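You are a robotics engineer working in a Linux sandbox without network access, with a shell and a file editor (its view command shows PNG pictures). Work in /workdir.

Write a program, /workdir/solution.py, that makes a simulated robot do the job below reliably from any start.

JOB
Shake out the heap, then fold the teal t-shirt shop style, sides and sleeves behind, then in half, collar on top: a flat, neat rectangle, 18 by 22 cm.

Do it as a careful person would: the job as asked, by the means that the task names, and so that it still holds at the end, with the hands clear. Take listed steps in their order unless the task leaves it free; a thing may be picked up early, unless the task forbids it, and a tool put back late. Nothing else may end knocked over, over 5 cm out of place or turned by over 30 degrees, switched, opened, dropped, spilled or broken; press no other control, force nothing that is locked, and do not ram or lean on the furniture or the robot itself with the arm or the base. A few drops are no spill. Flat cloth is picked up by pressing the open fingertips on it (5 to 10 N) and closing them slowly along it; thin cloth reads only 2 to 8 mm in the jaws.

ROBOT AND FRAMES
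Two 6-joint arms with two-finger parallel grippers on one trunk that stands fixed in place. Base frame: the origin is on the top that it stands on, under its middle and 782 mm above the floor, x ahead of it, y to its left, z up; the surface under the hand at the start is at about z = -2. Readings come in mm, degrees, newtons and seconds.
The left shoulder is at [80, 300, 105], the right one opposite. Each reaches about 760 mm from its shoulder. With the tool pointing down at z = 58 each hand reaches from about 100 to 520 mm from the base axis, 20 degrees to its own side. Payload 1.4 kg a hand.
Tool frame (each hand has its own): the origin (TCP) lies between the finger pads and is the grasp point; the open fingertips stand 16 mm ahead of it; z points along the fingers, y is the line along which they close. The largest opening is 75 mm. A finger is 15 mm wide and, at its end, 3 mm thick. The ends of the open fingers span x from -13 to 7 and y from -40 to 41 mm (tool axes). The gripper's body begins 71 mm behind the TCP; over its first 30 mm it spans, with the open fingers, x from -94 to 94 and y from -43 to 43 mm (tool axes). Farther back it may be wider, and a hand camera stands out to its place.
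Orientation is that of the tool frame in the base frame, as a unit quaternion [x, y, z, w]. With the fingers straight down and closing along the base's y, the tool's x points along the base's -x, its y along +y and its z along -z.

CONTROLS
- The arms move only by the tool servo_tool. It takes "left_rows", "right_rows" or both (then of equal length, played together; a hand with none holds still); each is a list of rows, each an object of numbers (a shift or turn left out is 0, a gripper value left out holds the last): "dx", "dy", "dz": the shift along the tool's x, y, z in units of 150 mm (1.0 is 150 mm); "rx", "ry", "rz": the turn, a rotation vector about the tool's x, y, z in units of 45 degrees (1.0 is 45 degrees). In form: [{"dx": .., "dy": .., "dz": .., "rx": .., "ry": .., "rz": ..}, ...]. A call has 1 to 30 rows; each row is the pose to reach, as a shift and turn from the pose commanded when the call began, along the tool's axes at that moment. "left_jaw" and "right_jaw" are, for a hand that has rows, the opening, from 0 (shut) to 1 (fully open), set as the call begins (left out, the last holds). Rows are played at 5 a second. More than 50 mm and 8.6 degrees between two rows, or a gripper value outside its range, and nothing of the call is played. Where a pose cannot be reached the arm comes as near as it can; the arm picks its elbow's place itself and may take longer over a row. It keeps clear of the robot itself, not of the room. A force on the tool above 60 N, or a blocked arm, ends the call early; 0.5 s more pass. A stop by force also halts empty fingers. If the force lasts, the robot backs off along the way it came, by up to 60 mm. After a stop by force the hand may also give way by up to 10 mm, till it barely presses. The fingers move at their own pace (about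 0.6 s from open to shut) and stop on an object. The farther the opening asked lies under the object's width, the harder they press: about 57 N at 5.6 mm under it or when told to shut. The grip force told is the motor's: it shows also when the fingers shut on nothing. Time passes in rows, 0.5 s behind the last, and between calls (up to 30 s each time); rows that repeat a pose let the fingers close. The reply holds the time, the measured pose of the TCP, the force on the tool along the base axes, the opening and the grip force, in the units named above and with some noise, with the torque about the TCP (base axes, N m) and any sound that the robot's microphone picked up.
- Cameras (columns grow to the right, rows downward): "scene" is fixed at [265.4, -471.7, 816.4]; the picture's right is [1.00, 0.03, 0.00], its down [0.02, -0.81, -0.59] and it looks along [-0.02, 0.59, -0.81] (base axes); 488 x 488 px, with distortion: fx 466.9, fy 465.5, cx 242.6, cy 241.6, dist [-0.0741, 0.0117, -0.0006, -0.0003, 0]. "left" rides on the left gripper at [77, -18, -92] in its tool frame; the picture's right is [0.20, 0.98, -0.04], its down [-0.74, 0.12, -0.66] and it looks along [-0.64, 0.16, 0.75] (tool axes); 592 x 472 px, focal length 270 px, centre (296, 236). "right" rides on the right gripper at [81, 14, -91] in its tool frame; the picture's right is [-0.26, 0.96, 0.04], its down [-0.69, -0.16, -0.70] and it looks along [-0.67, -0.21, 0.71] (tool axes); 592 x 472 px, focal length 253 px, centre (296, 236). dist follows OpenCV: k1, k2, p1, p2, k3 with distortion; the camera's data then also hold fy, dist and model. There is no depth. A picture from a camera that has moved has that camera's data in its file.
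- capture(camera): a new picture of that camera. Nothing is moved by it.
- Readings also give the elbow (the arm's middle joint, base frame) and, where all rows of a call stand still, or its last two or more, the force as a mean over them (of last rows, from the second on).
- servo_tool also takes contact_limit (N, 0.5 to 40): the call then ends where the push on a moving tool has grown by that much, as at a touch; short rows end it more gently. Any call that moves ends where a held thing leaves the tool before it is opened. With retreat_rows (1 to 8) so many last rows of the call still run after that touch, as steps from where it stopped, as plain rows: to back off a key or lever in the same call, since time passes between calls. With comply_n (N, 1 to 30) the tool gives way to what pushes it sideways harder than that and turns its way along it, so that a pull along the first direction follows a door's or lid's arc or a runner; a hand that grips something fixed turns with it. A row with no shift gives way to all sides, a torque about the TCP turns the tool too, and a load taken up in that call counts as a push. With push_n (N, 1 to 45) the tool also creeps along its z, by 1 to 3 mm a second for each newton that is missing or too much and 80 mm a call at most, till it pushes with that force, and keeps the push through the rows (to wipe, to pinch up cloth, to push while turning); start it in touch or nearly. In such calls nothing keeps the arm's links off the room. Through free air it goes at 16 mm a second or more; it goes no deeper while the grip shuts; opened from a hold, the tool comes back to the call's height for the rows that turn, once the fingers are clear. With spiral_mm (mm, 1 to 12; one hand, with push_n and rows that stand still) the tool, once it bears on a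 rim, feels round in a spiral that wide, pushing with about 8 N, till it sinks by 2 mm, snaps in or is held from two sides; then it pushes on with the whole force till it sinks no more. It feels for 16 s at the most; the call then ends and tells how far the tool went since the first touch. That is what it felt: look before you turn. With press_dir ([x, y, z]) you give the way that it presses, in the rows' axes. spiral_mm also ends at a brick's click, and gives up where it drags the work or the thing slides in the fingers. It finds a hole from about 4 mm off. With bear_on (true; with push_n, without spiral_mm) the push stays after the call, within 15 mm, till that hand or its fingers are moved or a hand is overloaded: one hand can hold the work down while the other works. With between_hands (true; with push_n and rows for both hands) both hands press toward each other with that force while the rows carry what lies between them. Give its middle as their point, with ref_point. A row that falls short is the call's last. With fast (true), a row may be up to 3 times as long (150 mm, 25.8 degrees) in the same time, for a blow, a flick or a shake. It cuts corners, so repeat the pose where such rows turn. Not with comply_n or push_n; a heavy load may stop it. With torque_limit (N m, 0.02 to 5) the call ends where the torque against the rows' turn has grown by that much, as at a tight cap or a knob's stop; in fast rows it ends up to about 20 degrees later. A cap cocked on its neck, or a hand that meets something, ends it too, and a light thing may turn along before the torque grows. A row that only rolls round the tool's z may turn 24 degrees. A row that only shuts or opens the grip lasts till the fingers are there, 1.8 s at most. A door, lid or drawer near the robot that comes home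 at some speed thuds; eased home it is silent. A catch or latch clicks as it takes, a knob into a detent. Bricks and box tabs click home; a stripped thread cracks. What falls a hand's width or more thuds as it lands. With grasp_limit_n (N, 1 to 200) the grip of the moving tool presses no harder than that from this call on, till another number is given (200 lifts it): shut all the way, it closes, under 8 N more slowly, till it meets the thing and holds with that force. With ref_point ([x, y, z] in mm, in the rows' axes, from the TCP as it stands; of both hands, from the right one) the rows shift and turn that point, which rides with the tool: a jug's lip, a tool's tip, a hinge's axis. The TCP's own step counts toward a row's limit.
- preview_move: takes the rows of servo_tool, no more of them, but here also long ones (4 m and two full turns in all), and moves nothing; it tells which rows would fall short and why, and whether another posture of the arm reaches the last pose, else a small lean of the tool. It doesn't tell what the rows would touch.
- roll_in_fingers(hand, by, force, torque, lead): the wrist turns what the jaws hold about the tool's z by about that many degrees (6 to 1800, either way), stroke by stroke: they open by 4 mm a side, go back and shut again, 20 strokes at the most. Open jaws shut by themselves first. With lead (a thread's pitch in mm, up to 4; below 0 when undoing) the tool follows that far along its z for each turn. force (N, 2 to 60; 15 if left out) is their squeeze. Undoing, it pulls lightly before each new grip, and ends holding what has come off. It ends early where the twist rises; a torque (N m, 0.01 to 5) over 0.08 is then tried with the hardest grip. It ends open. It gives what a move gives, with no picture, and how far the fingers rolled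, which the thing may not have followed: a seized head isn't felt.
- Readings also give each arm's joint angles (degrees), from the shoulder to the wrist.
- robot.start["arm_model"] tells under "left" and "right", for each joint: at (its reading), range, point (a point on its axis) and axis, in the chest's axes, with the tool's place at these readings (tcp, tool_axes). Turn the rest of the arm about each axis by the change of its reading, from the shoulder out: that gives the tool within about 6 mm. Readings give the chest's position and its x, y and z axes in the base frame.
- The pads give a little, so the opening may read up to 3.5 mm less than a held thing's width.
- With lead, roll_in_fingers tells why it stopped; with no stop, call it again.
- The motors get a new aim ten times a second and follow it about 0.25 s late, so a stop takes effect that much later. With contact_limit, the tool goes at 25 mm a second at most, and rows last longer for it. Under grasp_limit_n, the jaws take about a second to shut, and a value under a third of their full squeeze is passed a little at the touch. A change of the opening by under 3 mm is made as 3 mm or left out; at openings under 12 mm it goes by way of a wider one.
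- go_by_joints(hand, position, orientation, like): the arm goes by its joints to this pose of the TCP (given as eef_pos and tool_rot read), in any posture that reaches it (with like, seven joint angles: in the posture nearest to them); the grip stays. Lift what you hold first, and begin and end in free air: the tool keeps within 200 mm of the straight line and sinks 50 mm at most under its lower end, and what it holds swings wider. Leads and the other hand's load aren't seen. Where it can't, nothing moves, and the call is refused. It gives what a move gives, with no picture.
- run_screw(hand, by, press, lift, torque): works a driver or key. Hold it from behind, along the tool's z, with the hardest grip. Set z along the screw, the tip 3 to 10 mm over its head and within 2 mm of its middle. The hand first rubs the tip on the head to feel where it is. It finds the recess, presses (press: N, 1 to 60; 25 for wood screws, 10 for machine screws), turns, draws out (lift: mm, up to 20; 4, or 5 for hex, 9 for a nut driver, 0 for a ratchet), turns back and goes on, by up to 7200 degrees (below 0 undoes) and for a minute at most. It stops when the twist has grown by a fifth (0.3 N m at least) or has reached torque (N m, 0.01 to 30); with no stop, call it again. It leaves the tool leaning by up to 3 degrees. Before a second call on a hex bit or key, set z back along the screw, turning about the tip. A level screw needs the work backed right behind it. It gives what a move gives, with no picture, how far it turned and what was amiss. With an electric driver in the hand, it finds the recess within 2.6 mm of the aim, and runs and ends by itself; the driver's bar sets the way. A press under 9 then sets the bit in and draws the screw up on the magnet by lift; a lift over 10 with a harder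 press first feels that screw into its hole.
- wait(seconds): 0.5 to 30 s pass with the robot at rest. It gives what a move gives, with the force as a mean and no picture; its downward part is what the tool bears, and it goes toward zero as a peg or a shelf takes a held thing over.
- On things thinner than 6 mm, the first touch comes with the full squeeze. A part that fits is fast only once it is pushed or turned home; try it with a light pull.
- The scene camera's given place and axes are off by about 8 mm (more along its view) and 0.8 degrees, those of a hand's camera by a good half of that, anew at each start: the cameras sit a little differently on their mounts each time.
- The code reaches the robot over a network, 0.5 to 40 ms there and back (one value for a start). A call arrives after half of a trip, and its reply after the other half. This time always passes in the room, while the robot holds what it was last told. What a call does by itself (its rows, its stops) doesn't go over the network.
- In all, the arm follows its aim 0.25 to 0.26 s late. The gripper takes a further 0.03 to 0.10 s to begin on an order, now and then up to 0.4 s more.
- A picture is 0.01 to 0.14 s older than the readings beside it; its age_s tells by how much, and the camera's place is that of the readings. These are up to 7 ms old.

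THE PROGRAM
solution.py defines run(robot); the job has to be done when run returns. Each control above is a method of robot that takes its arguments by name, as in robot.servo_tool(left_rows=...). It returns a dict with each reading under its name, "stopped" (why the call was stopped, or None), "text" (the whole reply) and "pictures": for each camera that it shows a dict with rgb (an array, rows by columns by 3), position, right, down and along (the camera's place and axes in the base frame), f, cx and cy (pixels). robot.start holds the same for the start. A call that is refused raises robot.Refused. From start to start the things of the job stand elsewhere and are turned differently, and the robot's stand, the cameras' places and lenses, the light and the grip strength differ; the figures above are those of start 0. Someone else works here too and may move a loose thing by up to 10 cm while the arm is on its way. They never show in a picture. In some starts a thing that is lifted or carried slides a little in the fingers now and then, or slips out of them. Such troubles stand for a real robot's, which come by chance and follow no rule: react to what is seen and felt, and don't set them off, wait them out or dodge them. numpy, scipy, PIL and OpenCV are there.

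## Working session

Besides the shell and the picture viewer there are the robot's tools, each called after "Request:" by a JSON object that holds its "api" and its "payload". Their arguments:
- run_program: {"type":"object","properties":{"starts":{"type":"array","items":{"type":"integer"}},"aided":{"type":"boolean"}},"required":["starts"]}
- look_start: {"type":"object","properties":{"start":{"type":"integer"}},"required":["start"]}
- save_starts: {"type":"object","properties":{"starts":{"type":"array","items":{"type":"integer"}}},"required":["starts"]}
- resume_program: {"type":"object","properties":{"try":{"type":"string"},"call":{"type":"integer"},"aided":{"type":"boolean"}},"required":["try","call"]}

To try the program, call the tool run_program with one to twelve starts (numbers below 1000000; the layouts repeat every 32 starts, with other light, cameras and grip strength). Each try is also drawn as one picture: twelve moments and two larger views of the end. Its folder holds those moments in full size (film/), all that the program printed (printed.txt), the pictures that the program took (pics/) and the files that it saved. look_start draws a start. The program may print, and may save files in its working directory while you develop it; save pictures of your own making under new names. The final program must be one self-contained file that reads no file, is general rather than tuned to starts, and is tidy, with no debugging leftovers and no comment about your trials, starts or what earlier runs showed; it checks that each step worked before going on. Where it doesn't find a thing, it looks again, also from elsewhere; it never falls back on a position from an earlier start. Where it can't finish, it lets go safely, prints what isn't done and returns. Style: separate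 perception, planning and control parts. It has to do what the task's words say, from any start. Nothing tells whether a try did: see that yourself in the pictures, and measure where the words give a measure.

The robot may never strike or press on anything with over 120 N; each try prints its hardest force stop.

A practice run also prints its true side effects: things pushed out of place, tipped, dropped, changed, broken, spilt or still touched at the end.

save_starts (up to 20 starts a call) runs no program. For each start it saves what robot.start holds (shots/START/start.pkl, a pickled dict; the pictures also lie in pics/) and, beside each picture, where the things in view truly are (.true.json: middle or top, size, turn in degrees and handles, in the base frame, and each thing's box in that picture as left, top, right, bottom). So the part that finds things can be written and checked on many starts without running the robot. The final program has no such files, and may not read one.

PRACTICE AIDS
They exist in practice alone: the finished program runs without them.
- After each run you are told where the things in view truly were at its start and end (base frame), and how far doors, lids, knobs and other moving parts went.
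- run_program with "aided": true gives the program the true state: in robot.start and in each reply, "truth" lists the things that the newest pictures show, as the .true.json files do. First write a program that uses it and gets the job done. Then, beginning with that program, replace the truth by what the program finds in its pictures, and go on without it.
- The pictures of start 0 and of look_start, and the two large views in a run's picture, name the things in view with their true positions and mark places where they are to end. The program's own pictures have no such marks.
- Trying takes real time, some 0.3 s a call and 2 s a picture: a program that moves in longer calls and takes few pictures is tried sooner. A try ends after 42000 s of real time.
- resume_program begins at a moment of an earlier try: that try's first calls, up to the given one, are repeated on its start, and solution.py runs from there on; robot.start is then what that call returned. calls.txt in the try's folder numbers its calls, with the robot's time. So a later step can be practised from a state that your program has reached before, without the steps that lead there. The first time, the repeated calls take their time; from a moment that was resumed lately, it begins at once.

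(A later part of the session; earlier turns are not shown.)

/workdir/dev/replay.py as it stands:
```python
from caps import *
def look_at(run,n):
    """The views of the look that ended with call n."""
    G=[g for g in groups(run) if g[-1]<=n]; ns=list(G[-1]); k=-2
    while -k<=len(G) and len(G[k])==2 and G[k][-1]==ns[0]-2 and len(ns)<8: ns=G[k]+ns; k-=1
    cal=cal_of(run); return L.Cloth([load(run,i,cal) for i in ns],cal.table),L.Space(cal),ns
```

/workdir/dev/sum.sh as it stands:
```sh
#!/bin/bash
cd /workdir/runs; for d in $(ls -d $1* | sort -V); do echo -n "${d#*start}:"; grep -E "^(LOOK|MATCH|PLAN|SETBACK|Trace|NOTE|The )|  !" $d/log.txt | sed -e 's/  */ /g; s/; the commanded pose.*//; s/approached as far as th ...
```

```bash
cd /workdir; cat src/45_skills.py src/50_job.py; cat dev/logjob.py dev/wrap.py dev/res.py
```

```text
class Handler:
    """Handles cloth: pinches, lifts, shakes, lays and lets go."""

    PINCH_FORCE, SLIDE_FORCE, TAUT_LAG = 11.0, 6.0, 6.0

    def __init__(self, rig):
        self.rig, self.space = rig, rig.space

    def check_held(self, hands):
        if not all(self.rig.holds(hand) for hand in hands):
            raise Setback("the cloth is not in the fingers")

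    def check_unmoved(self, cloth, hand, xy):
        """Compares a close view of a grip's surroundings with the footprint that the grip was planned on."""
        rgb, seen = self.rig.view(hand).on_plane(self.space.table + 4)
        near = seen & (np.hypot(MAP_X - xy[0], MAP_Y - xy[1]) < 90)
        wrong = np.where(is_teal(rgb), ~grow(cloth.mask | cloth.others, 35), grow(cloth.teal, -18))
        if np.sum(wrong & near) > 0.12 * near.sum():
            raise Setback("the shirt has been moved")

    def press(self, cloth, grips, opening, force):
        """Presses the open fingers on the cloth. Returns how far under the table each hand is commanded for it."""
        rig = self.rig
        depths = dict.fromkeys(grips, force - 7)

        def pressed():
            return {hand: self.space.over(hand, *grip, -depths[hand]) for hand, grip in grips.items()}

        above = self.space.stations(grips, HOVER if cloth.area > 0.3 * PATTERN_AREA else HOVER + 40)
        if self.space.gap({**rig.joints, **above}) < 3 * ARM_GAP:
            above = {**PARKED, **above}
        rig.travel(above, dict.fromkeys(grips, opening / JAW_SPAN))
        for hand, grip in grips.items():
            self.check_unmoved(cloth, hand, grip.xy)
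        rig.move(*(self.space.stations(grips, height + 7 - force) for height in (39, 24, 15, 7)), pressed())
        for _ in range(3):
            missing = {hand: force - rig.reading[hand + "_wrist_force"][2] for hand in grips}
            if max(missing.values()) < 0:
                break
            depths = {hand: depths[hand] + np.clip((missing[hand] + 3) / 2.5, 0, 5) for hand in grips}
            rig.move(pressed())
        return depths

    def pinch(self, cloth, grips, opening):
        self.press(cloth, grips, opening, self.PINCH_FORCE)
        self.rig.set_jaws(dict.fromkeys(grips, 0.0))
        self.rig.move(self.space.stations(grips, 0), self.space.stations(grips, 10))
        self.check_held(grips)

    def withdraw(self, hands, away=(0, 0)):
        """Lifts open hands off the cloth; they draw back toward their own sides where it is narrow."""
        rig, space = self.rig, self.space
        for back in (0, 20, 45):
            with contextlib.suppress(Setback):
                homeward = {hand: back * unit((300, 180 * SIDE[hand]) - rig.place(hand)[:2]) for hand in hands}
                return rig.move(*({hand: space.shifted(hand, rig.joints[hand], np.r_[away + share * homeward[hand], rise])
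                                   for hand in hands} for share, rise in ((0.2, 12), (1, HOVER))))
        raise Setback("the hands cannot be lifted")

    def let_go(self, hands, away=(0, 0), opening=38):
        places = [self.rig.place(hand)[:2] for hand in hands]
        self.rig.set_jaws(dict.fromkeys(hands, opening / JAW_SPAN))
        with contextlib.suppress(Setback):
            self.withdraw(hands, away)
        return places

    def carry_out(self, cloth, move):
        """Makes a move that spreads the shirt. Returns the places at which the hands let go."""
        self.pinch(cloth, move.grips, WIDE)
        if len(move.grips) == 2:
            return self.spread(Hold(self.space, move.grips, cloth.middle), move.lays)
        self.rig.move(self.space.stations(move.grips, 60))
        return self.draw_out(*move.grips)

    def draw_out(self, hand):
        """Lifts the shirt by one place till it hangs, and lays it across the table."""
        rig = self.rig
        rig.travel({OTHER[hand]: PARKED[OTHER[hand]]})
        for reach in (150, 125, 100, 75):
            way = [(np.array([280.0, SIDE[hand] * y]), height) for y, height in
                   ((100, 330), (50 - reach, 500), (-reach, 410), (30, 190), (200, 50), (230, 25))]
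            rows = self.space.route(rig.joints, [{hand: self.space.over(hand, xy, tool_axes(self.space.outward(hand, xy)), height)}
                                                 for xy, height in way])
            if self.space.is_clear(rig.joints, rows):
                break
        rig.follow(rows)
        self.check_held([hand])
        return self.let_go([hand], opening=50)

    def stretch(self, hold, lay):
        """Draws the hands apart till the cloth between them is straight."""
        def pull():
            return self.rig.lag("right")[1] - self.rig.lag("left")[1]

        while pull() < self.TAUT_LAG and hold.widen(lay):
            self.rig.move(hold.aloft(lay))
            self.check_held(HANDS)
        hold.span -= 14 + max(pull(), 0)

    def spread(self, hold, lays):
        """Lifts the shirt with both hands, stretches and shakes it, and lays it down."""
        rig = self.rig
        rig.move(*hold.lifting(lays[0]))
        self.check_held(HANDS)
        self.stretch(hold, lays[0])
        rig.move(*hold.shaking(lays[0]), pace=3)
        self.check_held(HANDS)
        for hold.span, lay in itertools.product(hold.span - np.array([0, 30, 70, 120]), lays):
            way = hold.way_down(lay)
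            if way:
                lead, rows, swings = way
                rig.follow(self.space.route(rig.joints, [hold.aloft(lay)]) + lead)
                rig.pause(2.0 if swings else 1.0)
                rig.follow(rows, fast=swings)
                return self.let_go(HANDS, 12 * lay.way)
        raise Setback("there is no room to lay the shirt down")

    def stroke(self, cloth, stroke):
        """Makes one stroke of the folding."""
        rig = self.rig
        if stroke.name == "slide":
            rig.move(*stroke.stations(self.press(cloth, stroke.grips, NARROW, self.SLIDE_FORCE)))
        else:
            self.pinch(cloth, stroke.grips, NARROW)
            rig.move(*stroke.stations())
            self.check_held(HANDS)
            rig.set_jaws(dict.fromkeys(HANDS, 22 / JAW_SPAN))
        rig.move(*stroke.exit)

    def recover(self):
        """Lowers whatever is held to the table, lets go and lifts both hands clear."""
        rig = self.rig
        holding = [hand for hand in HANDS if rig.holds(hand)]
        with contextlib.suppress(Setback):
            if len(holding) == 1 and rig.place(*holding)[2] > 150:
                self.draw_out(*holding)
        for height in (50, 150):
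            lifted = {hand: Grip(np.clip(rig.place(hand)[:2], (260, -120), (330, 120)), rig.pose(hand)[1])
                      for hand in HANDS if rig.holds(hand) and rig.place(hand)[2] > height + 60}
            with contextlib.suppress(Setback):
                if lifted:
                    rig.move({**PARKED, **self.space.stations(lifted, height)} if len(lifted) == len(holding)
                             else self.space.stations(lifted, height))
        rig.set_jaws(dict.fromkeys(HANDS, 0.6))
        for hand in HANDS:
            with contextlib.suppress(Setback):
                if rig.place(hand)[2] < 100:
                    self.withdraw([hand])


# ======================================================================================================
# The job
# ======================================================================================================

class Job:
    """Spreads and folds the shirt. It is looked at after every step, and spread anew where a fold went wrong."""

    MOST_MOVES, MOST_STROKES = 22, 14
    # For each attempt: by how many mm the shirt may be out of shape.
    TOLERANCES = (16, 18, 22, 28, 40)

    def __init__(self, rig):
        self.rig, self.space, self.handler = rig, rig.space, Handler(rig)

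    def _attempt(self, action, *arguments):
        """Tells whether an action went through, and what it returned; after a setback the hands are freed."""
        try:
            return True, action(*arguments)
        except Setback as setback:
            print("Setback:", setback)
            self.handler.recover()
            return False, None

    def _look(self):
        for _ in range(3):
            seen, cloth = self._attempt(self.rig.look)
            if seen:
                return cloth
        raise Setback("the shirt cannot be found")

    def spread(self, tolerance):
        """Shakes the shirt out and lays it down till it lies flat and face down where it can be folded."""
        history, last_held, failures = [], (), 0
        for count in range(self.MOST_MOVES):
            spreader = Spreader(self.space, self._look(), history, last_held)
            match = spreader.match
            if (match.is_open and not match.face_up and match.flaw() < tolerance + max(count - 8, 0)
                    and folding_cost(spreader.ground, (), match.layout) < 4 and Folder(self.space, match).next_stroke()):
                return match
            moves = list(itertools.islice(spreader.moves(), max(failures, 1)))
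            if not moves:
                raise Setback("the shirt lies out of reach")
            done, held = self._attempt(self.handler.carry_out, match.cloth, moves[-1])
            failures = 0 if done else failures + 1
            if done:
                history, last_held = history + [moves[-1].name], held
        raise Setback("the shirt could not be spread flat")

    def fold(self, match, tolerance):
        """Folds sides and sleeves in and the shirt in half. Returns the packet, or None where a step spoilt the shape."""
        freed = []
        for _ in range(self.MOST_STROKES):
            stroke = Folder(self.space, match, freed).next_stroke()
            if stroke is None:
                break
            done, _ = self._attempt(self.handler.stroke, match.cloth, stroke)
            cloth = self._look()
            if stroke.name == "halve" and cloth.area < 0.8 * match.cloth.area:
                return Packet(cloth)
            if stroke.name == "free" and done:
                freed.append(stroke.side)
            outcomes = [match.folded] + ([match.folded + (stroke.side,)] if stroke.name == "fold" else [])
            match = min((Match(cloth, match.layout.hemward, folded) for folded in outcomes), key=Match.flaw)
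            if match.flaw() > tolerance + 8:
                break
        return None

    def do(self):
        for tolerance in self.TOLERANCES:
            packet = self.fold(self.spread(tolerance), tolerance)
            if packet and packet.is_neat(tolerance):
                print(f"The shirt is folded, {packet.width:.0f} by {packet.length:.0f} mm, with the collar on top.")
                return
        raise Setback("the shirt is not folded neatly")


def run(robot):
    rig = Rig(robot)
    try:
        rig.calibrate()
        Job(rig).do()
    except Setback as setback:
        print("The job is not done:", setback)
        with contextlib.suppress(Setback):
            Handler(rig).recover()
            rig.travel(PARKED)


# ---------------- logging of the job ----------------
T_LIMIT = [650]
_fy = lambda Y: '(%.0f,%.0f,%.0f)' % (*Y.middle, np.degrees(wrap(Y.hemward)))
def _patch(cls, name):
    def deco(f):
        old = getattr(cls, name); setattr(cls, name, lambda self, *a, **k: f(old, self, *a, **k))
    return deco
def _fg(grips, over=None):
    return ' '.join('%s(%.0f,%.0f f%.0f l%.0f)' % (h[0], *g.xy, np.degrees(wrap(heading(g.axes[:, 1]) - np.pi / 2)), np.degrees(np.arcsin(-g.axes[2, 0]))) for h, g in grips.items())
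def _fm(M): return 'a%.2f c%.2f f%.0f %s%s %s' % (M.cloth.area / PATTERN_AREA, M.cover, M.flaw(), ('U' if M.face_up else 'D') if M.is_open else 'n', _fy(M.layout), ''.join('+' if s > 0 else '-' for s in M.folded))
@_patch(Spreader, '__init__')
def _(old, self, *a): old(self, *a); print('LOOK', _STATE['n'], _fm(self.match))
@_patch(Folder, '__init__')
def _(old, self, *a):
    old(self, *a)
    if len(a) > 2: print('MATCH', _STATE['n'], _fm(self.match), 'k%.3f' % self.layout.scale, [self.match.sleeve_tip(s) for s in (1, -1)])
@_patch(Packet, '__init__')
def _(old, self, *a): old(self, *a); print('NOTE packet %.0fx%.0f fill %.2f front %d' % (self.width, self.length, self.fill, self.front_shows))
@_patch(Handler, 'carry_out')
def _(old, self, cloth, m):
    print('PLAN', m.name[:4] + (('>' if m.lays[0].sense > 0 else '<') + _fy(m.lays[0].layout) if m.lays else ''), _fg(m.grips)); _STATE['stroke'] = False; return old(self, cloth, m)
@_patch(Handler, 'stroke')
def _(old, self, cloth, s):
    print('PLAN', s.name.upper() + {0: '', 1: '+', -1: '-'}[s.side], _fg(s.grips), *[p[-1] for p in s.paths.values()]); _STATE['stroke'] = True; return old(self, cloth, s)
@_patch(Job, '_look')
def _(old, self):
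    if _STATE.get('t', 0) > T_LIMIT[0] and not _STATE.get('stroke'): old(self); print('LOOK', _STATE['n']); raise SystemError('time')
    c = old(self)
    if _STATE.get('stroke'): print('LOOK', _STATE['n'], 'a%.2f' % (c.area / PATTERN_AREA)); _STATE['stroke'] = False
    return c
@_patch(Handler, 'recover')
def _(old, self):
    import sys; e = sys.exc_info()[1]
    if e: print('SETBACK', e, '/'.join(f.name for f in _tb.extract_tb(e.__traceback__)[1:] if f.name not in ('_', '<lambda>')))
    return old(self)

# ---------------- development wrapper ----------------
import time as _time, pickle as _pickle, builtins as _b, traceback as _tb
np.set_printoptions(precision=1, suppress=True, linewidth=200)
cv2.setNumThreads(1)
_STATE = dict(n=0, truth=None, t0=_time.time())
def print(*a):
    with open('log.txt', 'a') as f: _b.print(*a, file=f)
def truth():
    return _STATE['truth']
class _Logged:
    def __init__(s, robot):
        s.robot = robot; s.start = robot.start; s.Refused = robot.Refused; s.last = robot.start
        if 'left_eef_pos' not in s.start: s.start = s.wait(seconds=0.5)
        s.note(s.start)
    def note(s, r):
        t = [t for t in (r.get('truth') or []) if 'shirt' in t['name']]
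        if t: _STATE['truth'] = t[0]
        return t[0] if t else None
    def __getattr__(s, name):
        def call(**k):
            _STATE['n'] += 1; n = _STATE['n']
            r = getattr(s.robot, name)(**k); t = s.note(r)
            if name == 'capture':
                pic = dict(r['pictures'][k['camera']]); pic['rgb'] = cv2.imencode('.png', pic['rgb'])[1]
                _pickle.dump(dict(cam=k['camera'], pic=pic, read={a: b for a, b in s.last.items() if a not in ('pictures', 'truth')}, truth=t), open('cap%03d.pkl' % n, 'wb'))
            elif 'left_eef_pos' in r:
                s.last = r; _STATE['t'] = r['t']
                f = lambda v: '[' + ' '.join('%.0f' % x for x in v) + ']'
                print('  #%d t%.1f w%.0f' % (n, r['t'], _time.time() - _STATE['t0']), *['%s%s F%s w%.1f' % (h[0], f(r[h + '_eef_pos']), f(r[h + '_wrist_force']), r[h + '_width']) for h in HANDS],
                      ('| ' + ''.join(map(f, t['own_corners'] + [t['neck']])) + ' %.2f %.0f' % (t['lies_open'], t['top_z'])) if t else '')
< truncated lines 305-311 >
...:19])); return ok
Calibration.fit = _fit2
_run = run
def run(robot):
    try: _run(_Logged(robot))
    except Exception:
        print(_tb.format_exc()); _b.print(_tb.format_exc()[-300:])
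def resumed(robot, src):
    rig = Rig(robot)
    rig.calibration.values = np.load('/workdir/runs/%s/cal.npy' % src); np.save('cal.npy', rig.calibration.values); rig.space = Space(rig.calibration)
    return rig
def see(rig):
    cloth = rig.look(); M = Match(cloth)
    print('LOOK', _STATE['n'], 'area %.2f cover %.2f edge %.2f' % (cloth.area / PATTERN_AREA, M.cover, M.on_edge.mean()), 'up', M.face_up, 'hemward %.0f' % np.degrees(M.layout.hemward), M.layout.middle)
    return cloth, M
def setback(e): print('SETBACK', e, '/'.join(f.name for f in _tb.extract_tb(e.__traceback__)[1:]))
def press(rig, grips, force=6, opening=40):
    S = rig.space; depths = dict.fromkeys(grips, -1.0)
    pressed = lambda: {h: S.over(h, *g, -depths[h]) for h, g in grips.items()}
    rig.travel(S.stations(grips, 60), dict.fromkeys(grips, opening / 75))
    rig.move(*(S.stations(grips, h) for h in (30, 16, 7)), pressed())
    for _ in range(4):
        missing = {h: force - rig.reading[h + "_wrist_force"][2] for h in grips}
        if max(missing.values()) < 0: break
        depths = {h: depths[h] + np.clip((missing[h] + 2) / 2.5, 0, 4) for h in grips}; rig.move(pressed())
    return depths
def slide(rig, cloth, points, pivot, shift, turn):
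    S = rig.space
    grips = next(grip_choices(S, Ground(cloth), {h: (xy, across(bearing(S.outward(h, xy) - turn / 2))) for h, xy in points.items()}, np.pi / 2))
    d = press(rig, grips)
    at = lambda s, up=0: {h: S.over(h, pivot + s * np.array(shift) + rz(s * turn)[:2, :2] @ (g.xy - pivot), rz(s * turn) @ g.axes, up - d[h]) for h, g in grips.items()}
    rig.move(*[at(s) for s in np.linspace(0, .5, 7)[1:]]); rig.move(*[at(s) for s in np.linspace(.5, 1, 7)[1:]]); rig.move(at(1, 15), at(1, 60))
def fold1(rig, cloth, xy, line, over, arch=.6, landing=14, opening=36, hands=HANDS, slack=np.pi/2):
    for hand in sorted(hands, key=lambda h: norm(xy - NOMINAL[h].base[:2])):
        for grips in itertools.islice(grip_choices(rig.space, Ground(cloth), {hand: (xy, over)}, slack), 8):
            f = Fold(rig.space, grips, line, over, arch, landing)
            if f.is_feasible():
                print('PLAN fold', hand, xy, 'closing off by %.0f' % np.degrees(wrap(heading(grips[hand].axes[:, 1]) - heading(over), np.pi)))
                return Handler(rig).fold(cloth, f, opening)
    raise Setback('no fold')
def drag(rig, cloth, hand, xy, shift, opening=36):
    H = Handler(rig); S = rig.space; shift = np.array(shift, float)
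    grips = next(grip_choices(S, Ground(cloth), {hand: (xy, unit(shift))}, np.pi / 2)); g = grips[hand]
    H.pinch(cloth, grips, opening)
    rig.move(*[{hand: S.over(hand, xy + s * shift, g.axes, 10)} for s in np.linspace(0, 1, int(norm(shift) / 15) + 2)[1:]])
    H.let_go([hand], 12 * unit(shift))
def shoulder_hold(rig, cloth, M, target, share=.7):
    """Pinches the shoulders (same face up afterwards), lifts, stretches and shakes."""
    H = Handler(rig); S = rig.space; P = NECK_SIDE + share * (SHOULDER_END - NECK_SIDE)
    pts = sorted([P, P * OTHER_SIDE], key=lambda p: -M.layout.place(p)[1]); targets = {}
    for h, p in zip(HANDS, pts):
        tip = M.edge_at(p, False); inw = cloth.inward(tip); targets[h] = (tip + 14 * inw, inw)
    grips = next(grip_choices(S, Ground(cloth), targets, np.pi / 2)); print('closing', [np.degrees(wrap(heading(g.axes[:, 1]) - M.layout.hemward, np.pi)) for g in grips.values()])
    lay = Lay(target, dict(zip(HANDS, pts)), PATTERN); hold = Hold(S, grips, cloth.middle)
    H.pinch(cloth, grips); rig.move(*hold.lifting(lay)); H.stretch(hold, lay); H.shake(hold, lay)
    return H, hold, lay
def fold2(rig, cloth, xys, line, over, arch=1.1, landing=14, opening=36, slack=np.pi/2, closing=None):
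    xys = sorted(xys, key=lambda p: -p[1])
    for grips in itertools.islice(grip_choices(rig.space, Ground(cloth), {h: (xy, over if closing is None else closing) for h, xy in zip(HANDS, xys)}, slack), 30):
        f = Fold(rig.space, grips, line, over, arch, landing)
        if f.is_feasible():
            print('PLAN fold2', xys, 'closing off by', [round(np.degrees(wrap(heading(g.axes[:, 1]) - heading(over), np.pi))) for g in grips.values()])
            return Handler(rig).fold(cloth, f, opening)
    raise Setback('no fold')
def rise(rig, dz=70):
    rig.anchor()
    for h in HANDS:
        p, R = rig.pose(h); rig.play(rig.space.route(rig.joints, [{h: rig.space.nearest(h, p + UP * dz, R)}]))
def do_fold(rig, cloth, f, opening, wipe=((6, 6), (12, 20), (12, 60)), caps=()):
    H = Handler(rig); H.pinch(cloth, f.grips, opening); arc = f.arc()
    rig.move(*arc[:7])
    for c in caps: rig.view(c)
    rig.move(*arc[7:]); H.check_held(f.grips)
    for c in caps: rig.view(c)
    rig.set_jaws(dict.fromkeys(f.grips, 24 / JAW_SPAN))
    rig.play(rig.space.route(rig.joints, [f.at(1, onward * f.over, up) for onward, up in wipe]))
def fold2(rig, cloth, xys, line, over, arch=1.1, landing=14, opening=36, slack=np.pi/2, closing=None, **k):
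    xys = sorted(xys, key=lambda p: -p[1])
    for grips in itertools.islice(grip_choices(rig.space, Ground(cloth), {h: (xy, over if closing is None else closing) for h, xy in zip(HANDS, xys)}, slack), 30):
        f = Fold(rig.space, grips, line, over, arch, landing)
        if f.is_feasible():
            print('PLAN fold2', xys, 'closing off by', [round(np.degrees(wrap(heading(g.axes[:, 1]) - heading(over), np.pi))) for g in grips.values()])
            return do_fold(rig, cloth, f, opening, **k)
    raise Setback('no fold')
def half(rig, cloth, layout, arch=.8, landing=24, opening=36, u=66, inset=12, **k):
    space = rig.space; loc = layout.local(cloth.outline); over = -layout.axes[1]
    top = loc[(loc[:, 1] > 300) & (loc[:, 1] < 380), 0]; mid = (top.min() + top.max()) / 2
    hem = np.median(loc[(loc[:, 1] < 60) & (abs(loc[:, 0] - mid) < 50), 1]); top = loc[:, 1].max()
    line = layout.place((mid, (hem + top) / 2))
    edge = lambda u: cloth.outline[np.argmin(abs(loc[:, 0] - mid - u) + 1e3 * (loc[:, 1] < 300))]
    for lean, twist in itertools.product(np.radians([20, 25, 30, 35, 40, 45]), np.radians([0, 15, -15, 30, -30])):
        grips = {h: Grip(edge(SIDE[h] * u) + inset * over, tool_axes(layout.hemward - SIDE[h] * (np.pi / 2 - twist), lean)) for h in HANDS}
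        f = Fold(space, grips, line, over, arch, landing)
        try:
            if space.gap(f.at(0)) > ARM_GAP + 2 and space.gap(space.stations(grips, HOVER)) > ARM_GAP + 2 and f.is_feasible(): print('PLAN two', np.degrees([lean, twist])); return do_fold(rig, cloth, f, opening, **k)
        except Setback: pass
    for hand in HANDS:
        for grips in itertools.islice(grip_choices(space, Ground(cloth), {hand: (edge(0) + inset * over, over)}, np.pi / 4), 8):
            f = Fold(space, grips, line, over, arch, landing)
            if f.is_feasible(): print('PLAN one', hand); return do_fold(rig, cloth, f, opening, **k)
    raise Setback('no half fold')
def side(rig, cloth, Y, s, pts, line, path, stretch=10, opening=28, inset=3, shake=None, caps=()):
    """path: rows of (share of the way to the mirrored place, extra inward mm, height)."""
    S = rig.space; over = -s * Y.axes[0]; along = Y.axes[1]; H = Handler(rig)
    tips = [cloth.outline[norm(cloth.outline - Y.place((s * u, v))).argmin()] for u, v in pts]
    T = [(tips[0] + inset * over, over, -1, line[0]), (tips[1] + (inset + 3) * cloth.inward(tips[1]), cloth.inward(tips[1]), 1, line[1])]
    T = dict(zip(HANDS, sorted(T, key=lambda t: -t[0][1])))
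    for grips in itertools.islice(grip_choices(S, Ground(cloth), {h: t[:2] for h, t in T.items()}, np.pi / 2), 30):
        def at(share, extra, z):
            return {h: S.over(h, g.xy + over * (2 * share * (Y.place((s * T[h][3], 0)) - g.xy) @ over + extra) + along * T[h][2] * stretch / 2, g.axes, z) for h, g in grips.items()}
        try:
            st = [at(*p) for p in path]; s0 = S.stations(grips, 10)
            if S.is_clear(s0, S.route(s0, st)): break
        except Setback: pass
    else: raise Setback('no side')
    print('PLAN side', {h: Y.local(g.xy) for h, g in grips.items()}, [round(np.degrees(wrap(heading(g.axes[:, 1]) - heading(over), np.pi))) for g in grips.values()])
    H.pinch(cloth, grips, opening); top = int(np.argmax([p[2] for p in path]))
    rig.move(*st[:top + 1])
    if shake:
        a, b = (at(path[top][0], path[top][1] + k * shake, path[top][2]) for k in (1, -.3)); rig.move(*[a, b] * 3, st[top], pace=3)
    for c in caps: rig.view(c)
    rig.move(*st[top + 1:], pace=.5); H.check_held(HANDS)
    for c in caps: rig.view(c)
    rig.set_jaws(dict.fromkeys(HANDS, 24 / JAW_SPAN)); z = path[-1][2]
    sh, x = path[-1][:2]; d = 1 if sh else -1; rig.play(S.route(rig.joints, [at(sh, x + 6 * d, z + 6), at(sh, x + 12 * d, z + 20), at(sh, x + 12 * d, z + 60)]))
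def fold1(rig, cloth, xy, line, over, arch=.6, landing=14, opening=28, hands=HANDS, slack=np.pi/2, **k):
    for hand in sorted(hands, key=lambda h: norm(xy - NOMINAL[h].base[:2])):
        for grips in itertools.islice(grip_choices(rig.space, Ground(cloth), {hand: (xy, over)}, slack), 8):
            f = Fold(rig.space, grips, line, over, arch, landing)
            if f.is_feasible():
                print('PLAN fold', hand, xy, 'closing off by %.0f' % np.degrees(wrap(heading(grips[hand].axes[:, 1]) - heading(over), np.pi)))
                return do_fold(rig, cloth, f, opening, **k)
    raise Setback('no fold')
def strip(cloth, hemward):
    """Layout of a strip from its long sides."""
    Y = Layout(cloth.middle, hemward)
    for _ in range(2):
        loc = Y.local(cloth.outline); loc[:, 1] -= loc[:, 1].min(); n = cloth.normals @ Y.axes[0]; F = []
        for s in (1, -1):
            k = (s * n > .9) & (loc[:, 1] > 20) & (loc[:, 1] < 220); F.append(np.polyfit(loc[k, 1] - 215, loc[k, 0], 1))
        a, b = np.mean(F, 0); loc = Y.local(cloth.outline)
        Y = Layout(Y.place((b, 215 + np.percentile(loc[:, 1], 4))), Y.hemward - a)
    print('strip', Y.middle, np.degrees(Y.hemward), 'width hem %.0f mid %.0f' % (np.polyval(F[0] - F[1], -215), np.polyval(F[0] - F[1], 0)))
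    return Y
def pat(rig, hand, xys, z=10, opening=40, lean=45, stroke=0):
    S = rig.space
    for k, xy in enumerate(xys):
        f = S.outward(hand, xy); R = tool_axes(f, np.radians(lean)); st = lambda h, d=0: {hand: S.over(hand, xy + (35 + d) * bearing(f), R, h)}
        if k == 0: rig.travel({**PARKED, **st(80)}, {hand: opening / 75})
        rig.move(st(60), st(35), st(20), st(z), st(z)); rig.move(st(60))
def through(rig, cloth, Y, s, pts, starts, ends, arch=(1.1, .8), opening=26, inset=3, landing=(10, 14), pitch=0, caps=()):
    S = rig.space; over = -s * Y.axes[0]; H = Handler(rig); m = np.array([s, 1])
    tips = [cloth.outline[norm(cloth.outline - Y.place(m * p)).argmin()] for p in pts]
    T = [(tips[0] + inset * over, over, 0), (tips[1] + 7 * cloth.inward(tips[1]), over, 1)]
    T = dict(zip(HANDS, sorted(T, key=lambda t: -t[0][1])))
    for grips in itertools.islice(grip_choices(S, Ground(cloth), {h: t[:2] for h, t in T.items()}, np.pi / 2), 30):
        def at(share, extra=0, rise=0):
            J = {}
            for h, g in grips.items():
                k = T[h][2]; a, b = Y.place(m * starts[k]), Y.place(m * ends[k]); ang = share * np.pi
                R = Rotation.from_rotvec(np.radians(pitch) * share * np.r_[across(over), 0]).as_matrix() @ g.axes
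                J[h] = S.over(h, a + (b - a) * (1 - np.cos(ang)) / 2 + extra * over, R, 8 + (landing[k] - 8) * share + arch[k] * norm(b - a) / 2 * np.sin(ang) + rise)
            return J
        try:
            st = [at(p) for p in np.linspace(0, 1, 15)]; s0 = S.stations(grips, 10)
            if S.is_clear(s0, S.route(s0, st)): break
        except Setback: pass
    else: raise Setback('no side')
    print('PLAN through', {h: Y.local(g.xy) for h, g in grips.items()}, [round(np.degrees(wrap(heading(g.axes[:, 1]) - heading(over), np.pi))) for g in grips.values()])
    H.pinch(cloth, grips, opening); rig.move(*st); H.check_held(HANDS)
    for c in caps: rig.view(c)
    rig.set_jaws(dict.fromkeys(HANDS, 22 / JAW_SPAN))
    rig.play(S.route(rig.joints, [at(1, 8, 2), at(1, 20, 10), at(1, 22, 60)]))
def sideview(rig, xy):
    S = rig.space
    for h in HANDS:
        f = S.outward(h, xy) + (0 if h == 'right' else -.5); p = xy - (190 if h == 'right' else 160) * bearing(f)
        rig.travel({**PARKED, h: S.over(h, p, tool_axes(f, .45), 90)}, {h: 1.0}); rig.move({h: S.over(h, p, tool_axes(f, .45), 35)}); rig.view(h); print('SIDE', _STATE['n'])
        rig.move({h: S.over(h, p, tool_axes(f, .45), 110)})
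def half2(rig, cloth, layout, arch=.6, landing=20, opening=26, u=66, inset=4, stretch=8, beyond=0, pitch=0, hands=2, rollout=0):
    S = rig.space; loc = layout.local(cloth.outline); over = -layout.axes[1]; H = Handler(rig)
    hem = np.median(loc[(loc[:, 1] < 60) & (abs(loc[:, 0]) < 50), 1]); top = loc[:, 1].max(); line = layout.place((0, (hem + top - beyond) / 2))
    edge = lambda u: cloth.outline[np.argmin(abs(loc[:, 0] - u) + 1e3 * (loc[:, 1] < 300))]
    def options():
        if hands == 2:
            for lean, twist in itertools.product(np.radians([20, 25, 30, 35, 40, 45]), np.radians([0, 15, -15, 30, -30])):
                yield {h: Grip(edge(SIDE[h] * u) + inset * over, tool_axes(layout.hemward - SIDE[h] * (np.pi / 2 - twist), lean)) for h in HANDS}
        else:
            for h in HANDS[::-1]: yield from itertools.islice(grip_choices(S, Ground(cloth), {h: (edge(0) + inset * over, over)}, np.pi / 4), 8)
    for grips in options():
        def at(share, extra=0, rise=0):
            J = {}
            for h, g in grips.items():
                r = (line - g.xy) @ over; ang = share * np.pi
                R = Rotation.from_rotvec(np.radians(pitch) * share * np.r_[across(over), 0]).as_matrix() @ g.axes
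                J[h] = S.over(h, g.xy + over * (r * (1 - np.cos(ang)) + extra) + (hands == 2) * SIDE[h] * layout.axes[0] * stretch / 2 * min(1, 5 * share), R, 8 + (landing - 8) * share + arch * r * np.sin(ang) + rise)
            return J
        try:
            st = [at(p) for p in np.linspace(0, 1, 21)]; s0 = {**PARKED, **st[0]}
            if S.gap(s0) > ARM_GAP + 2 and S.gap({**PARKED, **S.stations(grips, HOVER)}) > ARM_GAP + 2 and S.is_clear(s0, S.route(s0, st)): break
        except Setback: pass
    else: raise Setback('no half')
    print('PLAN half', {h: (np.degrees(np.arccos(-g.axes[2, 2])).round(), np.degrees(wrap(heading(g.axes[:, 1]) - heading(over), np.pi)).round()) for h, g in grips.items()})
    H.pinch(cloth, grips, opening); rig.move(*st[:11]); rig.view('scene'); rig.move(*st[11:]); H.check_held(grips)
    rig.set_jaws(dict.fromkeys(grips, 22 / JAW_SPAN))
    rig.play(S.route(rig.joints, [at(1, 8, 0), at(1, 22, 4), at(1, 26, 60)]))
```

```bash
cd /workdir; V=1 dev/sum.sh 030; cd dev; H=150 python3 zoom.py 4 330 '030*:-1'
```

```text
32: #24[.25] heap #41[.32] end #58[.38] ends<(430,0,115) #85[f127 D(354,149,-65)] hem>(340,20,20) #110[f62 D(361,30,19)] hem>(340,20,20) #134[f29 D(373,11,21)] shou<(320,60,25) #161[f10 D(285,59,26)][f10D(285,59,26)] FREE- #184[f4D(290,46,25)] FREE- #202[f4D(298,34,23)] FOLD- #220[f6D(306,24,24)] FOLD+ | ! right hand out of reach, : row 1 (row 1: the arm would meet the robot's body; short by 14.0 mm an| |a move ended early stroke/pinch/press/move/follow/play| #235[f6D(305,24,24)] FOLD+ | ! right hand out of reach, : row 1 (row 1: the arm would meet the robot's body; short by 14.0 mm an| |a move ended early stroke/pinch/press/move/follow/play| #250[f6D(305,24,24)] FOLD+ | ! right hand out of reach, : row 1 (row 1: the arm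 would meet the robot's body; short by 16.0 mm an| |a move ended early stroke/pinch/press/move/follow/play| #265[f6D(305,24,24)] FOLD+ | ! right hand out of reach, : row 1 (row 1: the arm would meet the robot's body; short by 16.0 mm an| |a move ended early stroke/pinch/press/move/follow/play| #280[f5D(305,24,24)] FOLD+ | ! right hand out of reach, : row 1 (row 1: the arm would meet the robot's body; short by 10.0 mm an| |a move ended early stroke/pinch/press/move/follow/play| #295[f6D(305,24,24)] FOLD+ | ! right hand out of reach, : row 1 (row 1: the arm would meet the robot's body; short by 13.0 mm an| |a move ended early stroke/pinch/press/move/follow/play| #310[f6D(305,24,24)] FOLD+ | ! right hand out of reach, : row 1 (row 1: the arm would meet the robot's body; short by 13.0 mm an| |a move ended early stroke/pinch/press/move/follow/play| #325[f6D(305,24,24)] FOLD+ | ! right hand out of reach, : row 1 (row 1: the arm would meet the robot's body; short by 14.0 mm an| |a move ended early stroke/pinch/press/move/follow/play| #340[f6D(305,24,24)] FOLD+ | ! right hand out of reach, : row 1 (row 1: the arm would meet the robot's body; short by 16.0 mm an| |a move ended early stroke/pinch/press/move/follow/play| #355[f6D(306,24,24)] FOLD+ | ! right hand out of reach, : row 1 (row 1: the arm would meet the robot's body; short by 13.0 mm an| |a move ended early stroke/pinch/press/move/follow/play| #370[f6D(305,24,24)] FOLD+ | ! right hand out of reach, : row 1 (row 1: the arm would meet the robot's body; short by 14.0 mm an| |a move ended early stroke/pinch/press/move/follow/play| #385 #391[f70 D(307,23,24)] shou<(320,60,25) #412[f64 D(312,34,26)] shou<(320,60,25) #433[f22 D(305,40,27)] hem>(340,20,20) #457[f42 D(358,34,15)] shou<(320,60,25) #480[f22 D(278,46,21)] shou<(320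,60,25) #500[f8 D(295,49,28)][f8D(295,49,28)] FREE- #518[f7D(302,30,30)] FOLD- #536[f8D(316,21,29)] FOLD+ | ! right hand out of reach, : row 5 (row 5: the arm would meet the robot's body; short by 8.0 mm and| |a move ended early stroke/pinch/press/move/follow/play| #551[f9D(315,21,29)] FOLD+ | ! right hand out of reach, : row 2 (row 2: the arm would meet the robot's body; short by 6.0 mm and| |a move ended early stroke/pinch/press/move/follow/play| #566[f8D(316,21,29)] FOLD+ | ! right hand out of reach, : row 4 (row 4: the arm would meet the robot's body; short by 8.0 mm and| |a move ended early stroke/pinch/press/move/follow/play| #581[f8D(315,21,29)] FOLD+ | ! right hand out of reach, : row 4 (row 4: the arm would meet the robot's body; short by 10.0 mm an| |a move ended early stroke/pinch/press/move/follow/play| #596[f8D(316,21,29)] FOLD+ | ! right hand out of reach, : row 2 (row 2: the arm would meet the robot's body; short by 8.0 mm and| |a move ended early stroke/pinch/press/move/follow/play| #611[f9D(316,21,29)] FOLD+ | ! right hand out of reach, : row 3 (row 3: the arm would meet the robot's body; short by 7.0 mm and| |a move ended early stroke/pinch/press/move/follow/play| #626[f9D(315,21,29)] FOLD+ | ! right hand out of reach, : row 3 (row 3: the arm would meet the robot's body; short by 6.0 mm and| |a move ended early stroke/pinch/press/move/follow/play| #641[f8D(315,20,29)] FOLD+ | ! right hand out of reach, : row 3 (row 3: the arm would meet the robot's body; short by 10.0 mm an| |a move ended early stroke/pinch/press/move/follow/play| #656[f9D(316,21,29)] FOLD+ | ! right hand out of reach, : row 2 (row 2: the arm would meet the robot's body; short by 4.0 mm and| |a move ended early stroke/pinch/press/move/follow/play| #671[f8D(315,20,29)] FOLD+ | ! right hand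 out of reach, : row 1 (row 1: the arm would meet the robot's body; short by 9.0 mm and| |a move ended early stroke/pinch/press/move/follow/play| #686[f8D(315,21,29)] FOLD+ | ! right hand out of reach, : row 4 (row 4: the arm would meet the robot's body; short by 11.0 mm an| |a move ended early stroke/pinch/press/move/follow/play| #701[f8D(316,21,29)] FOLD+ | ! right hand out of reach, : row 4 (row 4: the arm would meet the robot's body; short by 9.0 mm and| |a move ended early stroke/pinch/press/move/follow/play| #716 #722 |Traceback (most recent call last):| t843.9 w5856
34: #27[.26] heap #51[.24] end #75[.30] ends<(420,0,155) #108[.57] corn<(380,40,-160) #137[f48 U(298,-0,-150)] shou<(320,80,45) #165[f92 D(241,28,55)] hem>(310,40,50) #196[f35 D(315,80,38)] shou<(320,80,45) #224[f8 D(301,75,43)][f8D(301,75,43)] FREE- #248[f9D(309,62,43)] FREE- #271[f8D(323,48,43)] FOLD- #295[f10D(331,41,43)] FOLD+ #318[f7D(327,46,45)] HALVE #342 |NOTE packet 195x216 fill 0.95 front 1| |The shirt is folded, 195 by 216 mm, with the collar on top.| t389.5 w4014
37: #27[.24] heap #44[.45] corn<(390,0,-180) #67[.54] corn<(390,10,-155) #88[.46] corn<(380,40,-155) #109[f40 U(316,-21,123)] hem>(310,50,30) #131[f138 D(341,20,27)] hem>(310,40,25) #156[f96 D(357,10,18)] hem>(310,40,25) #180[f72 D(353,13,18)] hem>(310,40,25) #204[f64 D(354,10,18)] shou<(350,0,25) | ! stopped in row 1 (left hand): the held thing left the tool| |a move ended early carry_out/pinch/set_jaws/play| #219[f69 D(356,8,19)] shou<(350,0,25) #240[f40 D(298,19,37)] hem>(310,40,25) #266[f12 D(359,20,21)][f12D(359,20,21)] FOLD+ #284[f17D(360,18,18)] FOLD- |the cloth is not in the fingers stroke/pinch/check_held| #301[f19D(376,12,18)] FOLD- #319[f14D(395,-8,16)] HALVE #335 |NOTE packet 215x229 fill 0.92 front 1| #341[.27] heap #358[.26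] end #375[.40] ends<(430,20,-150) #398[f163 D(290,-59,-104)] shou<(350,0,25) #420[f18 D(322,-27,15)] shou<(350,0,25) #441 |Traceback (most recent call last):| t661.2 w6575
38: #27[.25] heap |the way is not clear carry_out/pinch/press/travel/passage| #40[.24] heap |the way is not clear carry_out/pinch/press/travel/passage| #53[.24] heap #76[.29] end #99[.33] ends<(390,80,-140) #123[.59] corn<(380,40,-160) #144[f27 D(322,46,-159)] side<(380,-30,-75) #169[f40 D(335,-67,-70)] shou<(380,-90,30) #197[f20 D(372,-107,23)] shou<(290,110,30) #225[f19 D(272,83,26)] shou<(340,40,30) #246[f34 D(316,-4,24)] side<(350,-30,25) #274[f48 D(366,-33,38)] shou<(270,90,35) #302[f12 D(247,87,35)][f12D(247,87,35)] FREE- #326[f11D(253,78,35)] FOLD- #349[f6D(264,70,36)] FREE+ |the cloth is not in the fingers stroke/pinch/check_held| #371[f6D(260,72,35)] FREE+ #395[f8D(254,81,37)] FREE+ #417[f9D(248,93,38)] SLIDE #433[f10D(375,32,50)] FOLD+ #449[f7D(371,42,51)] SLIDE #466[f10D(361,116,26)] HALVE |the cloth is not in the fingers stroke/pinch/check_held| #485[f9D(362,117,26)] HALVE |the cloth is not in the fingers stroke/pinch/check_held| #505[f9D(362,117,26)] HALVE |the cloth is not in the fingers stroke/pinch/check_held| #525[f9D(361,117,25)] HALVE |the cloth is not in the fingers stroke/pinch/check_held| #545[f9D(360,116,25)] HALVE |the cloth is not in the fingers stroke/pinch/check_held| #565[f8D(359,116,25)] HALVE |the cloth is not in the fingers stroke/pinch/check_held| #586 #592 |Traceback (most recent call last):| t669.3 w6030
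39: #27[.26] heap #44[.22] end #64[.37] ends<(400,0,155) #86[.41] corn<(390,-30,160) #108[.64] corn<(380,40,-155) #131[f45 U(286,1,-70)] side<(350,-20,-70) #157[f33 D(308,-57,-70)] shou<(320,80,40) #180[f7 D(312,59,38)][f7D(312,59,38)] FREE- #198[f6D(318,45,37)] FREE- #217[f6D(326,37,39)] FOLD- #236[f18D(336,33,45)] FOLD+ #254[f13D(330,36,47)] HALVE |the cloth is not in the fingers stroke/pinch/check_held| #269[f14D(326,32,48)] HALVE |the cloth is not in the fingers stroke/pinch/check_held| #284[f14D(325,28,49)] HALVE |the way is not clear stroke/pinch/press/move/follow| #296[f13D(325,29,49)] HALVE |the cloth is not in the fingers stroke/pinch/check_held| #310[f12D(323,26,50)] HALVE #325 |NOTE packet 179x218 fill 0.93 front 1| |The shirt is folded, 179 by 218 mm, with the collar on top.| t425.5 w4522
40: #27[.24] heap #45[.33] end #63[.30] ends<(430,-30,145) #86[.51] corn<(390,0,-155) #108[f155 U(224,-35,-115)] shou<(340,0,30) #130[f31 D(326,-27,28)] shou<(340,0,30) #152[f18 D(327,-25,26)] shou<(340,0,30) #174[f4 D(319,-18,30)][f4D(319,-18,30)] FREE+ #191[f7D(309,-12,30)] FREE- #209[f4D(316,-23,28)] FREE- #228[f6D(326,-34,27)] FREE+ #246[f6D(319,-25,27)] FOLD+ #264[f4D(323,-20,28)] FOLD- #282[f8D(337,-27,27)] HALVE |the cloth is not in the fingers stroke/pinch/check_held| #298[f8D(333,-28,28)] HALVE |the cloth is not in the fingers stroke/pinch/check_held| #314[f8D(326,-29,28)] SLIDE #329[f8D(367,-11,42)] HALVE #346 |NOTE packet 195x209 fill 0.94 front 1| |The shirt is folded, 195 by 209 mm, with the collar on top.| t446.8 w4437
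42: #24[.17] heap #41[.22] end #58[.36] ends<(400,30,-150) #82[.47] corn<(380,40,-155) #105[f27 D(334,10,-161)] side<(360,-20,-70) #129[f45 D(358,-52,-79)] shou<(310,50,20) #153[f7 D(289,47,23)][f7D(289,47,23)] FREE- #170[f4D(296,33,22)] FOLD- #188[f8D(317,23,21)] FOLD+ | ! right hand out of reach, : row 1 (row 1: the arm would meet the robot's body; short by 3.0 mm and| |a move ended early stroke/pinch/press/move/follow/play| | ! stopped in row 1 (left hand): the arm was blocked (arm near the other arm)| #207[f10D(315,24,20)] SLIDE #221[f8D(356,21,26)] FOLD+ #239[f15D(358,24,27)] HALVE |the cloth is not in the fingers stroke/pinch/check_held| #254[f14D(353,22,28)] HALVE | ! stopped in row 2 (left hand): the held thing left the tool| |a move ended early stroke/pinch/move/follow/play| #271[f15D(351,20,28)] HALVE |the cloth is not in the fingers stroke/pinch/check_held| #286[f14D(349,19,29)] HALVE |the cloth is not in the fingers stroke/pinch/check_held| #301[f14D(349,17,29)] HALVE #317 |NOTE packet 177x211 fill 0.93 front 1| |The shirt is folded, 177 by 211 mm, with the collar on top.| t401.2 w3795
44: #21[.21] heap #38[.34] end #56[.38] ends<(420,10,-150) #80[f170 D(283,-78,-102)] shou<(340,0,30) #104[f42 D(315,-38,14)] shou<(350,-20,25) #128[f20 D(320,-44,24)] hem>(340,-10,25) #153[f32 D(362,-18,24)] shou<(350,-20,25) #174[f6 D(326,-29,27)][f6D(326,-29,27)] FREE+ #191[f6D(320,-23,28)] FREE+ #207[f6D(310,-8,28)] FOLD+ #224[f10D(307,-2,29)] FOLD- |the cloth is not in the fingers stroke/pinch/check_held| #242[f7D(319,-4,28)] FREE- #260[f10D(320,-8,27)] FOLD- #278[f9D(339,-16,28)] HALVE |the cloth is not in the fingers stroke/pinch/check_held| #294[f8D(337,-16,28)] HALVE |the cloth is not in the fingers stroke/pinch/check_held| #309[f9D(335,-18,28)] HALVE |the cloth is not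 in the fingers stroke/pinch/check_held| #325[f9D(331,-20,29)] HALVE |the cloth is not in the fingers stroke/pinch/check_held| #342[f8D(325,-23,30)] HALVE |the cloth is not in the fingers stroke/pinch/check_held| #358[f8D(320,-26,31)] HALVE #374 |NOTE packet 183x208 fill 0.96 front 1| |The shirt is folded, 183 by 208 mm, with the collar on top.| t484.1 w4597
45: #27[.24] heap #44[.25] end #61[.28] ends<(440,-20,150) #84[f101 D(280,92,-96)] hem>(310,50,30) #110[f10 U(343,39,31)] side<(350,20,70) #132[f30 D(308,27,67)] shou<(320,20,55) #154[f17 D(302,12,57)] shou<(330,20,55) #176[f28 D(310,12,54)] shou<(330,20,55) #198[f40 D(313,6,55)] hem>(310,50,30) #224[f18 D(353,24,33)] shou<(330,20,55) #247[f36 D(316,-18,53)] shou<(330,20,55) #269[f29 D(306,1,59)] hem>(340,10,35) #294[f13 D(352,17,34)][f13D(352,17,34)] FREE+ #310[f4D(349,28,35)] FREE+ #326[f6D(342,37,36)] FOLD+ #342[f6D(340,43,38)] FREE- #360[f7D(346,38,37)] FREE- #378[f9D(352,25,36)] FOLD- #396[f7D(370,18,34)] HALVE |the cloth is not in the fingers stroke/pinch/check_held| #412[f8D(367,15,35)] HALVE #428 |NOTE packet 191x213 fill 0.92 front 1| |The shirt is folded, 191 by 213 mm, with the collar on top.| t611.1 w5925
49: #24[.18] heap #44[.35] end #61[.36] ends<(440,50,175) #87[.52] corn<(380,40,-155) #115[f30 D(320,26,-153)] shou<(330,-80,-70) #145[f17 U(324,-42,-62)] shou<(330,-80,-70) #173[f13 U(304,-59,-74)] shou<(350,10,15) #196[.45] corn<(380,40,-155) #226[f74 U(246,19,-82)] shou<(350,0,20) #249[f78 D(292,-39,19)] hem>(300,30,20) #277[f84 D(330,32,21)] hem>(300,30,20) #307[f116 D(398,77,8)] shou<(350,0,20) #329[f9 D(323,-24,24)][f9D(323,-24,24)] FOLD+ #347[f15D(325,-24,25)] FREE- #368[f17D(327,-34,23)] FOLD- #386[f11D(351,-48,24)] HALVE |the cloth is not in the fingers stroke/pinch/check_held| #402[f10D(352,-47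,24)] HALVE #418 |NOTE packet 207x218 fill 0.89 front 1| #424[.24] heap #444[.36] end #464[.42] ends<(440,50,170) #492 |Traceback (most recent call last):| t657.4 w6487
52: #24[.26] heap #41[.31] end #59[.33] ends<(440,50,175) #83[.54] corn<(380,40,-160) #106[f43 D(316,75,-151)] shou<(340,130,80) #127[.67] corn<(390,30,-155) #149[f8 U(341,-19,118)] hem>(390,100,0) #172[f50 D(428,71,-0)] hem>(300,40,25) #196[f30 D(327,51,23)] shou<(350,0,20) #217[f8 D(330,-2,22)] shou<(350,-30,20) #237[f8 D(328,-35,22)][f8D(328,-35,22)] FREE+ #253[f8D(317,-29,22)] FOLD+ #271[f8D(318,-25,25)] FREE- #289[f13D(326,-31,23)] SLIDE #303[f11D(294,111,24)] FOLD- #320[f14D(308,100,25)] SLIDE #333[f17D(347,38,49)] HALVE | ! stopped in row 2 (right hand): the held thing left the tool| |a move ended early stroke/pinch/move/follow/play| #352[f17D(347,37,50)] HALVE |the cloth is not in the fingers stroke/pinch/check_held| #366[f16D(349,32,51)] HALVE |the cloth is not in the fingers stroke/pinch/check_held| #382[f20D(347,26,54)] HALVE |the cloth is not in the fingers stroke/pinch/check_held| #399[f22D(346,23,55)] HALVE |the cloth is not in the fingers stroke/pinch/check_held| #416[f21D(345,15,58)] HALVE |the cloth is not in the fingers stroke/pinch/check_held| #434[f24D(342,8,62)] HALVE |the cloth is not in the fingers stroke/pinch/check_held| #452[f22D(340,3,63)] HALVE |the cloth is not in the fingers stroke/pinch/check_held| #469 #475[.52] heap #492[.27] end #509[.28] ends<(440,40,170) #535 |Traceback (most recent call last):| t689.3 w6231
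57: #27[.24] heap #44[.35] end #61[.31] ends<(420,-10,150) #86[.56] corn<(390,20,-155) #108[f96 D(295,-61,-89)] shou<(320,70,40) #130[f6 D(302,38,38)][f6D(302,38,38)] FREE+ #148[f9D(298,39,38)] FREE+ #166[f10D(287,52,37)] FOLD+ #181[f10D(284,57,41)] FREE- #197[f19D(287,57,37)] FOLD- |the cloth is not in the fingers stroke/pinch/check_held| #214[f17D(292,54,37)] FOLD- #229[f13D(304,46,39)] SLIDE #242 #248[.52] corn<(390,0,-155) #274[.58] corn<(380,50,-155) #299[f64 D(304,1,42)] shou<(320,70,40) #336[f50 D(242,79,33)] hem>(340,40,30) #361[f6 D(349,56,28)][f6D(349,56,28)] FREE+ #380[f4D(343,63,29)] FREE+ #398[f5D(334,74,29)] FOLD+ #417[f8D(329,87,29)] FREE- #434[f7D(336,78,29)] FREE- #452[f6D(342,60,29)] SLIDE #465[f8D(309,51,37)] FOLD- #482[f8D(315,50,38)] SLIDE #496[f9D(349,21,54)] HALVE |the cloth is not in the fingers stroke/pinch/check_held| #514[f10D(347,14,57)] HALVE |the cloth is not in the fingers stroke/pinch/check_held| #531[f9D(346,12,57)] HALVE #549 |NOTE packet 198x199 fill 0.93 front 1| #555 |Traceback (most recent call last):| t690.5 w6394
```

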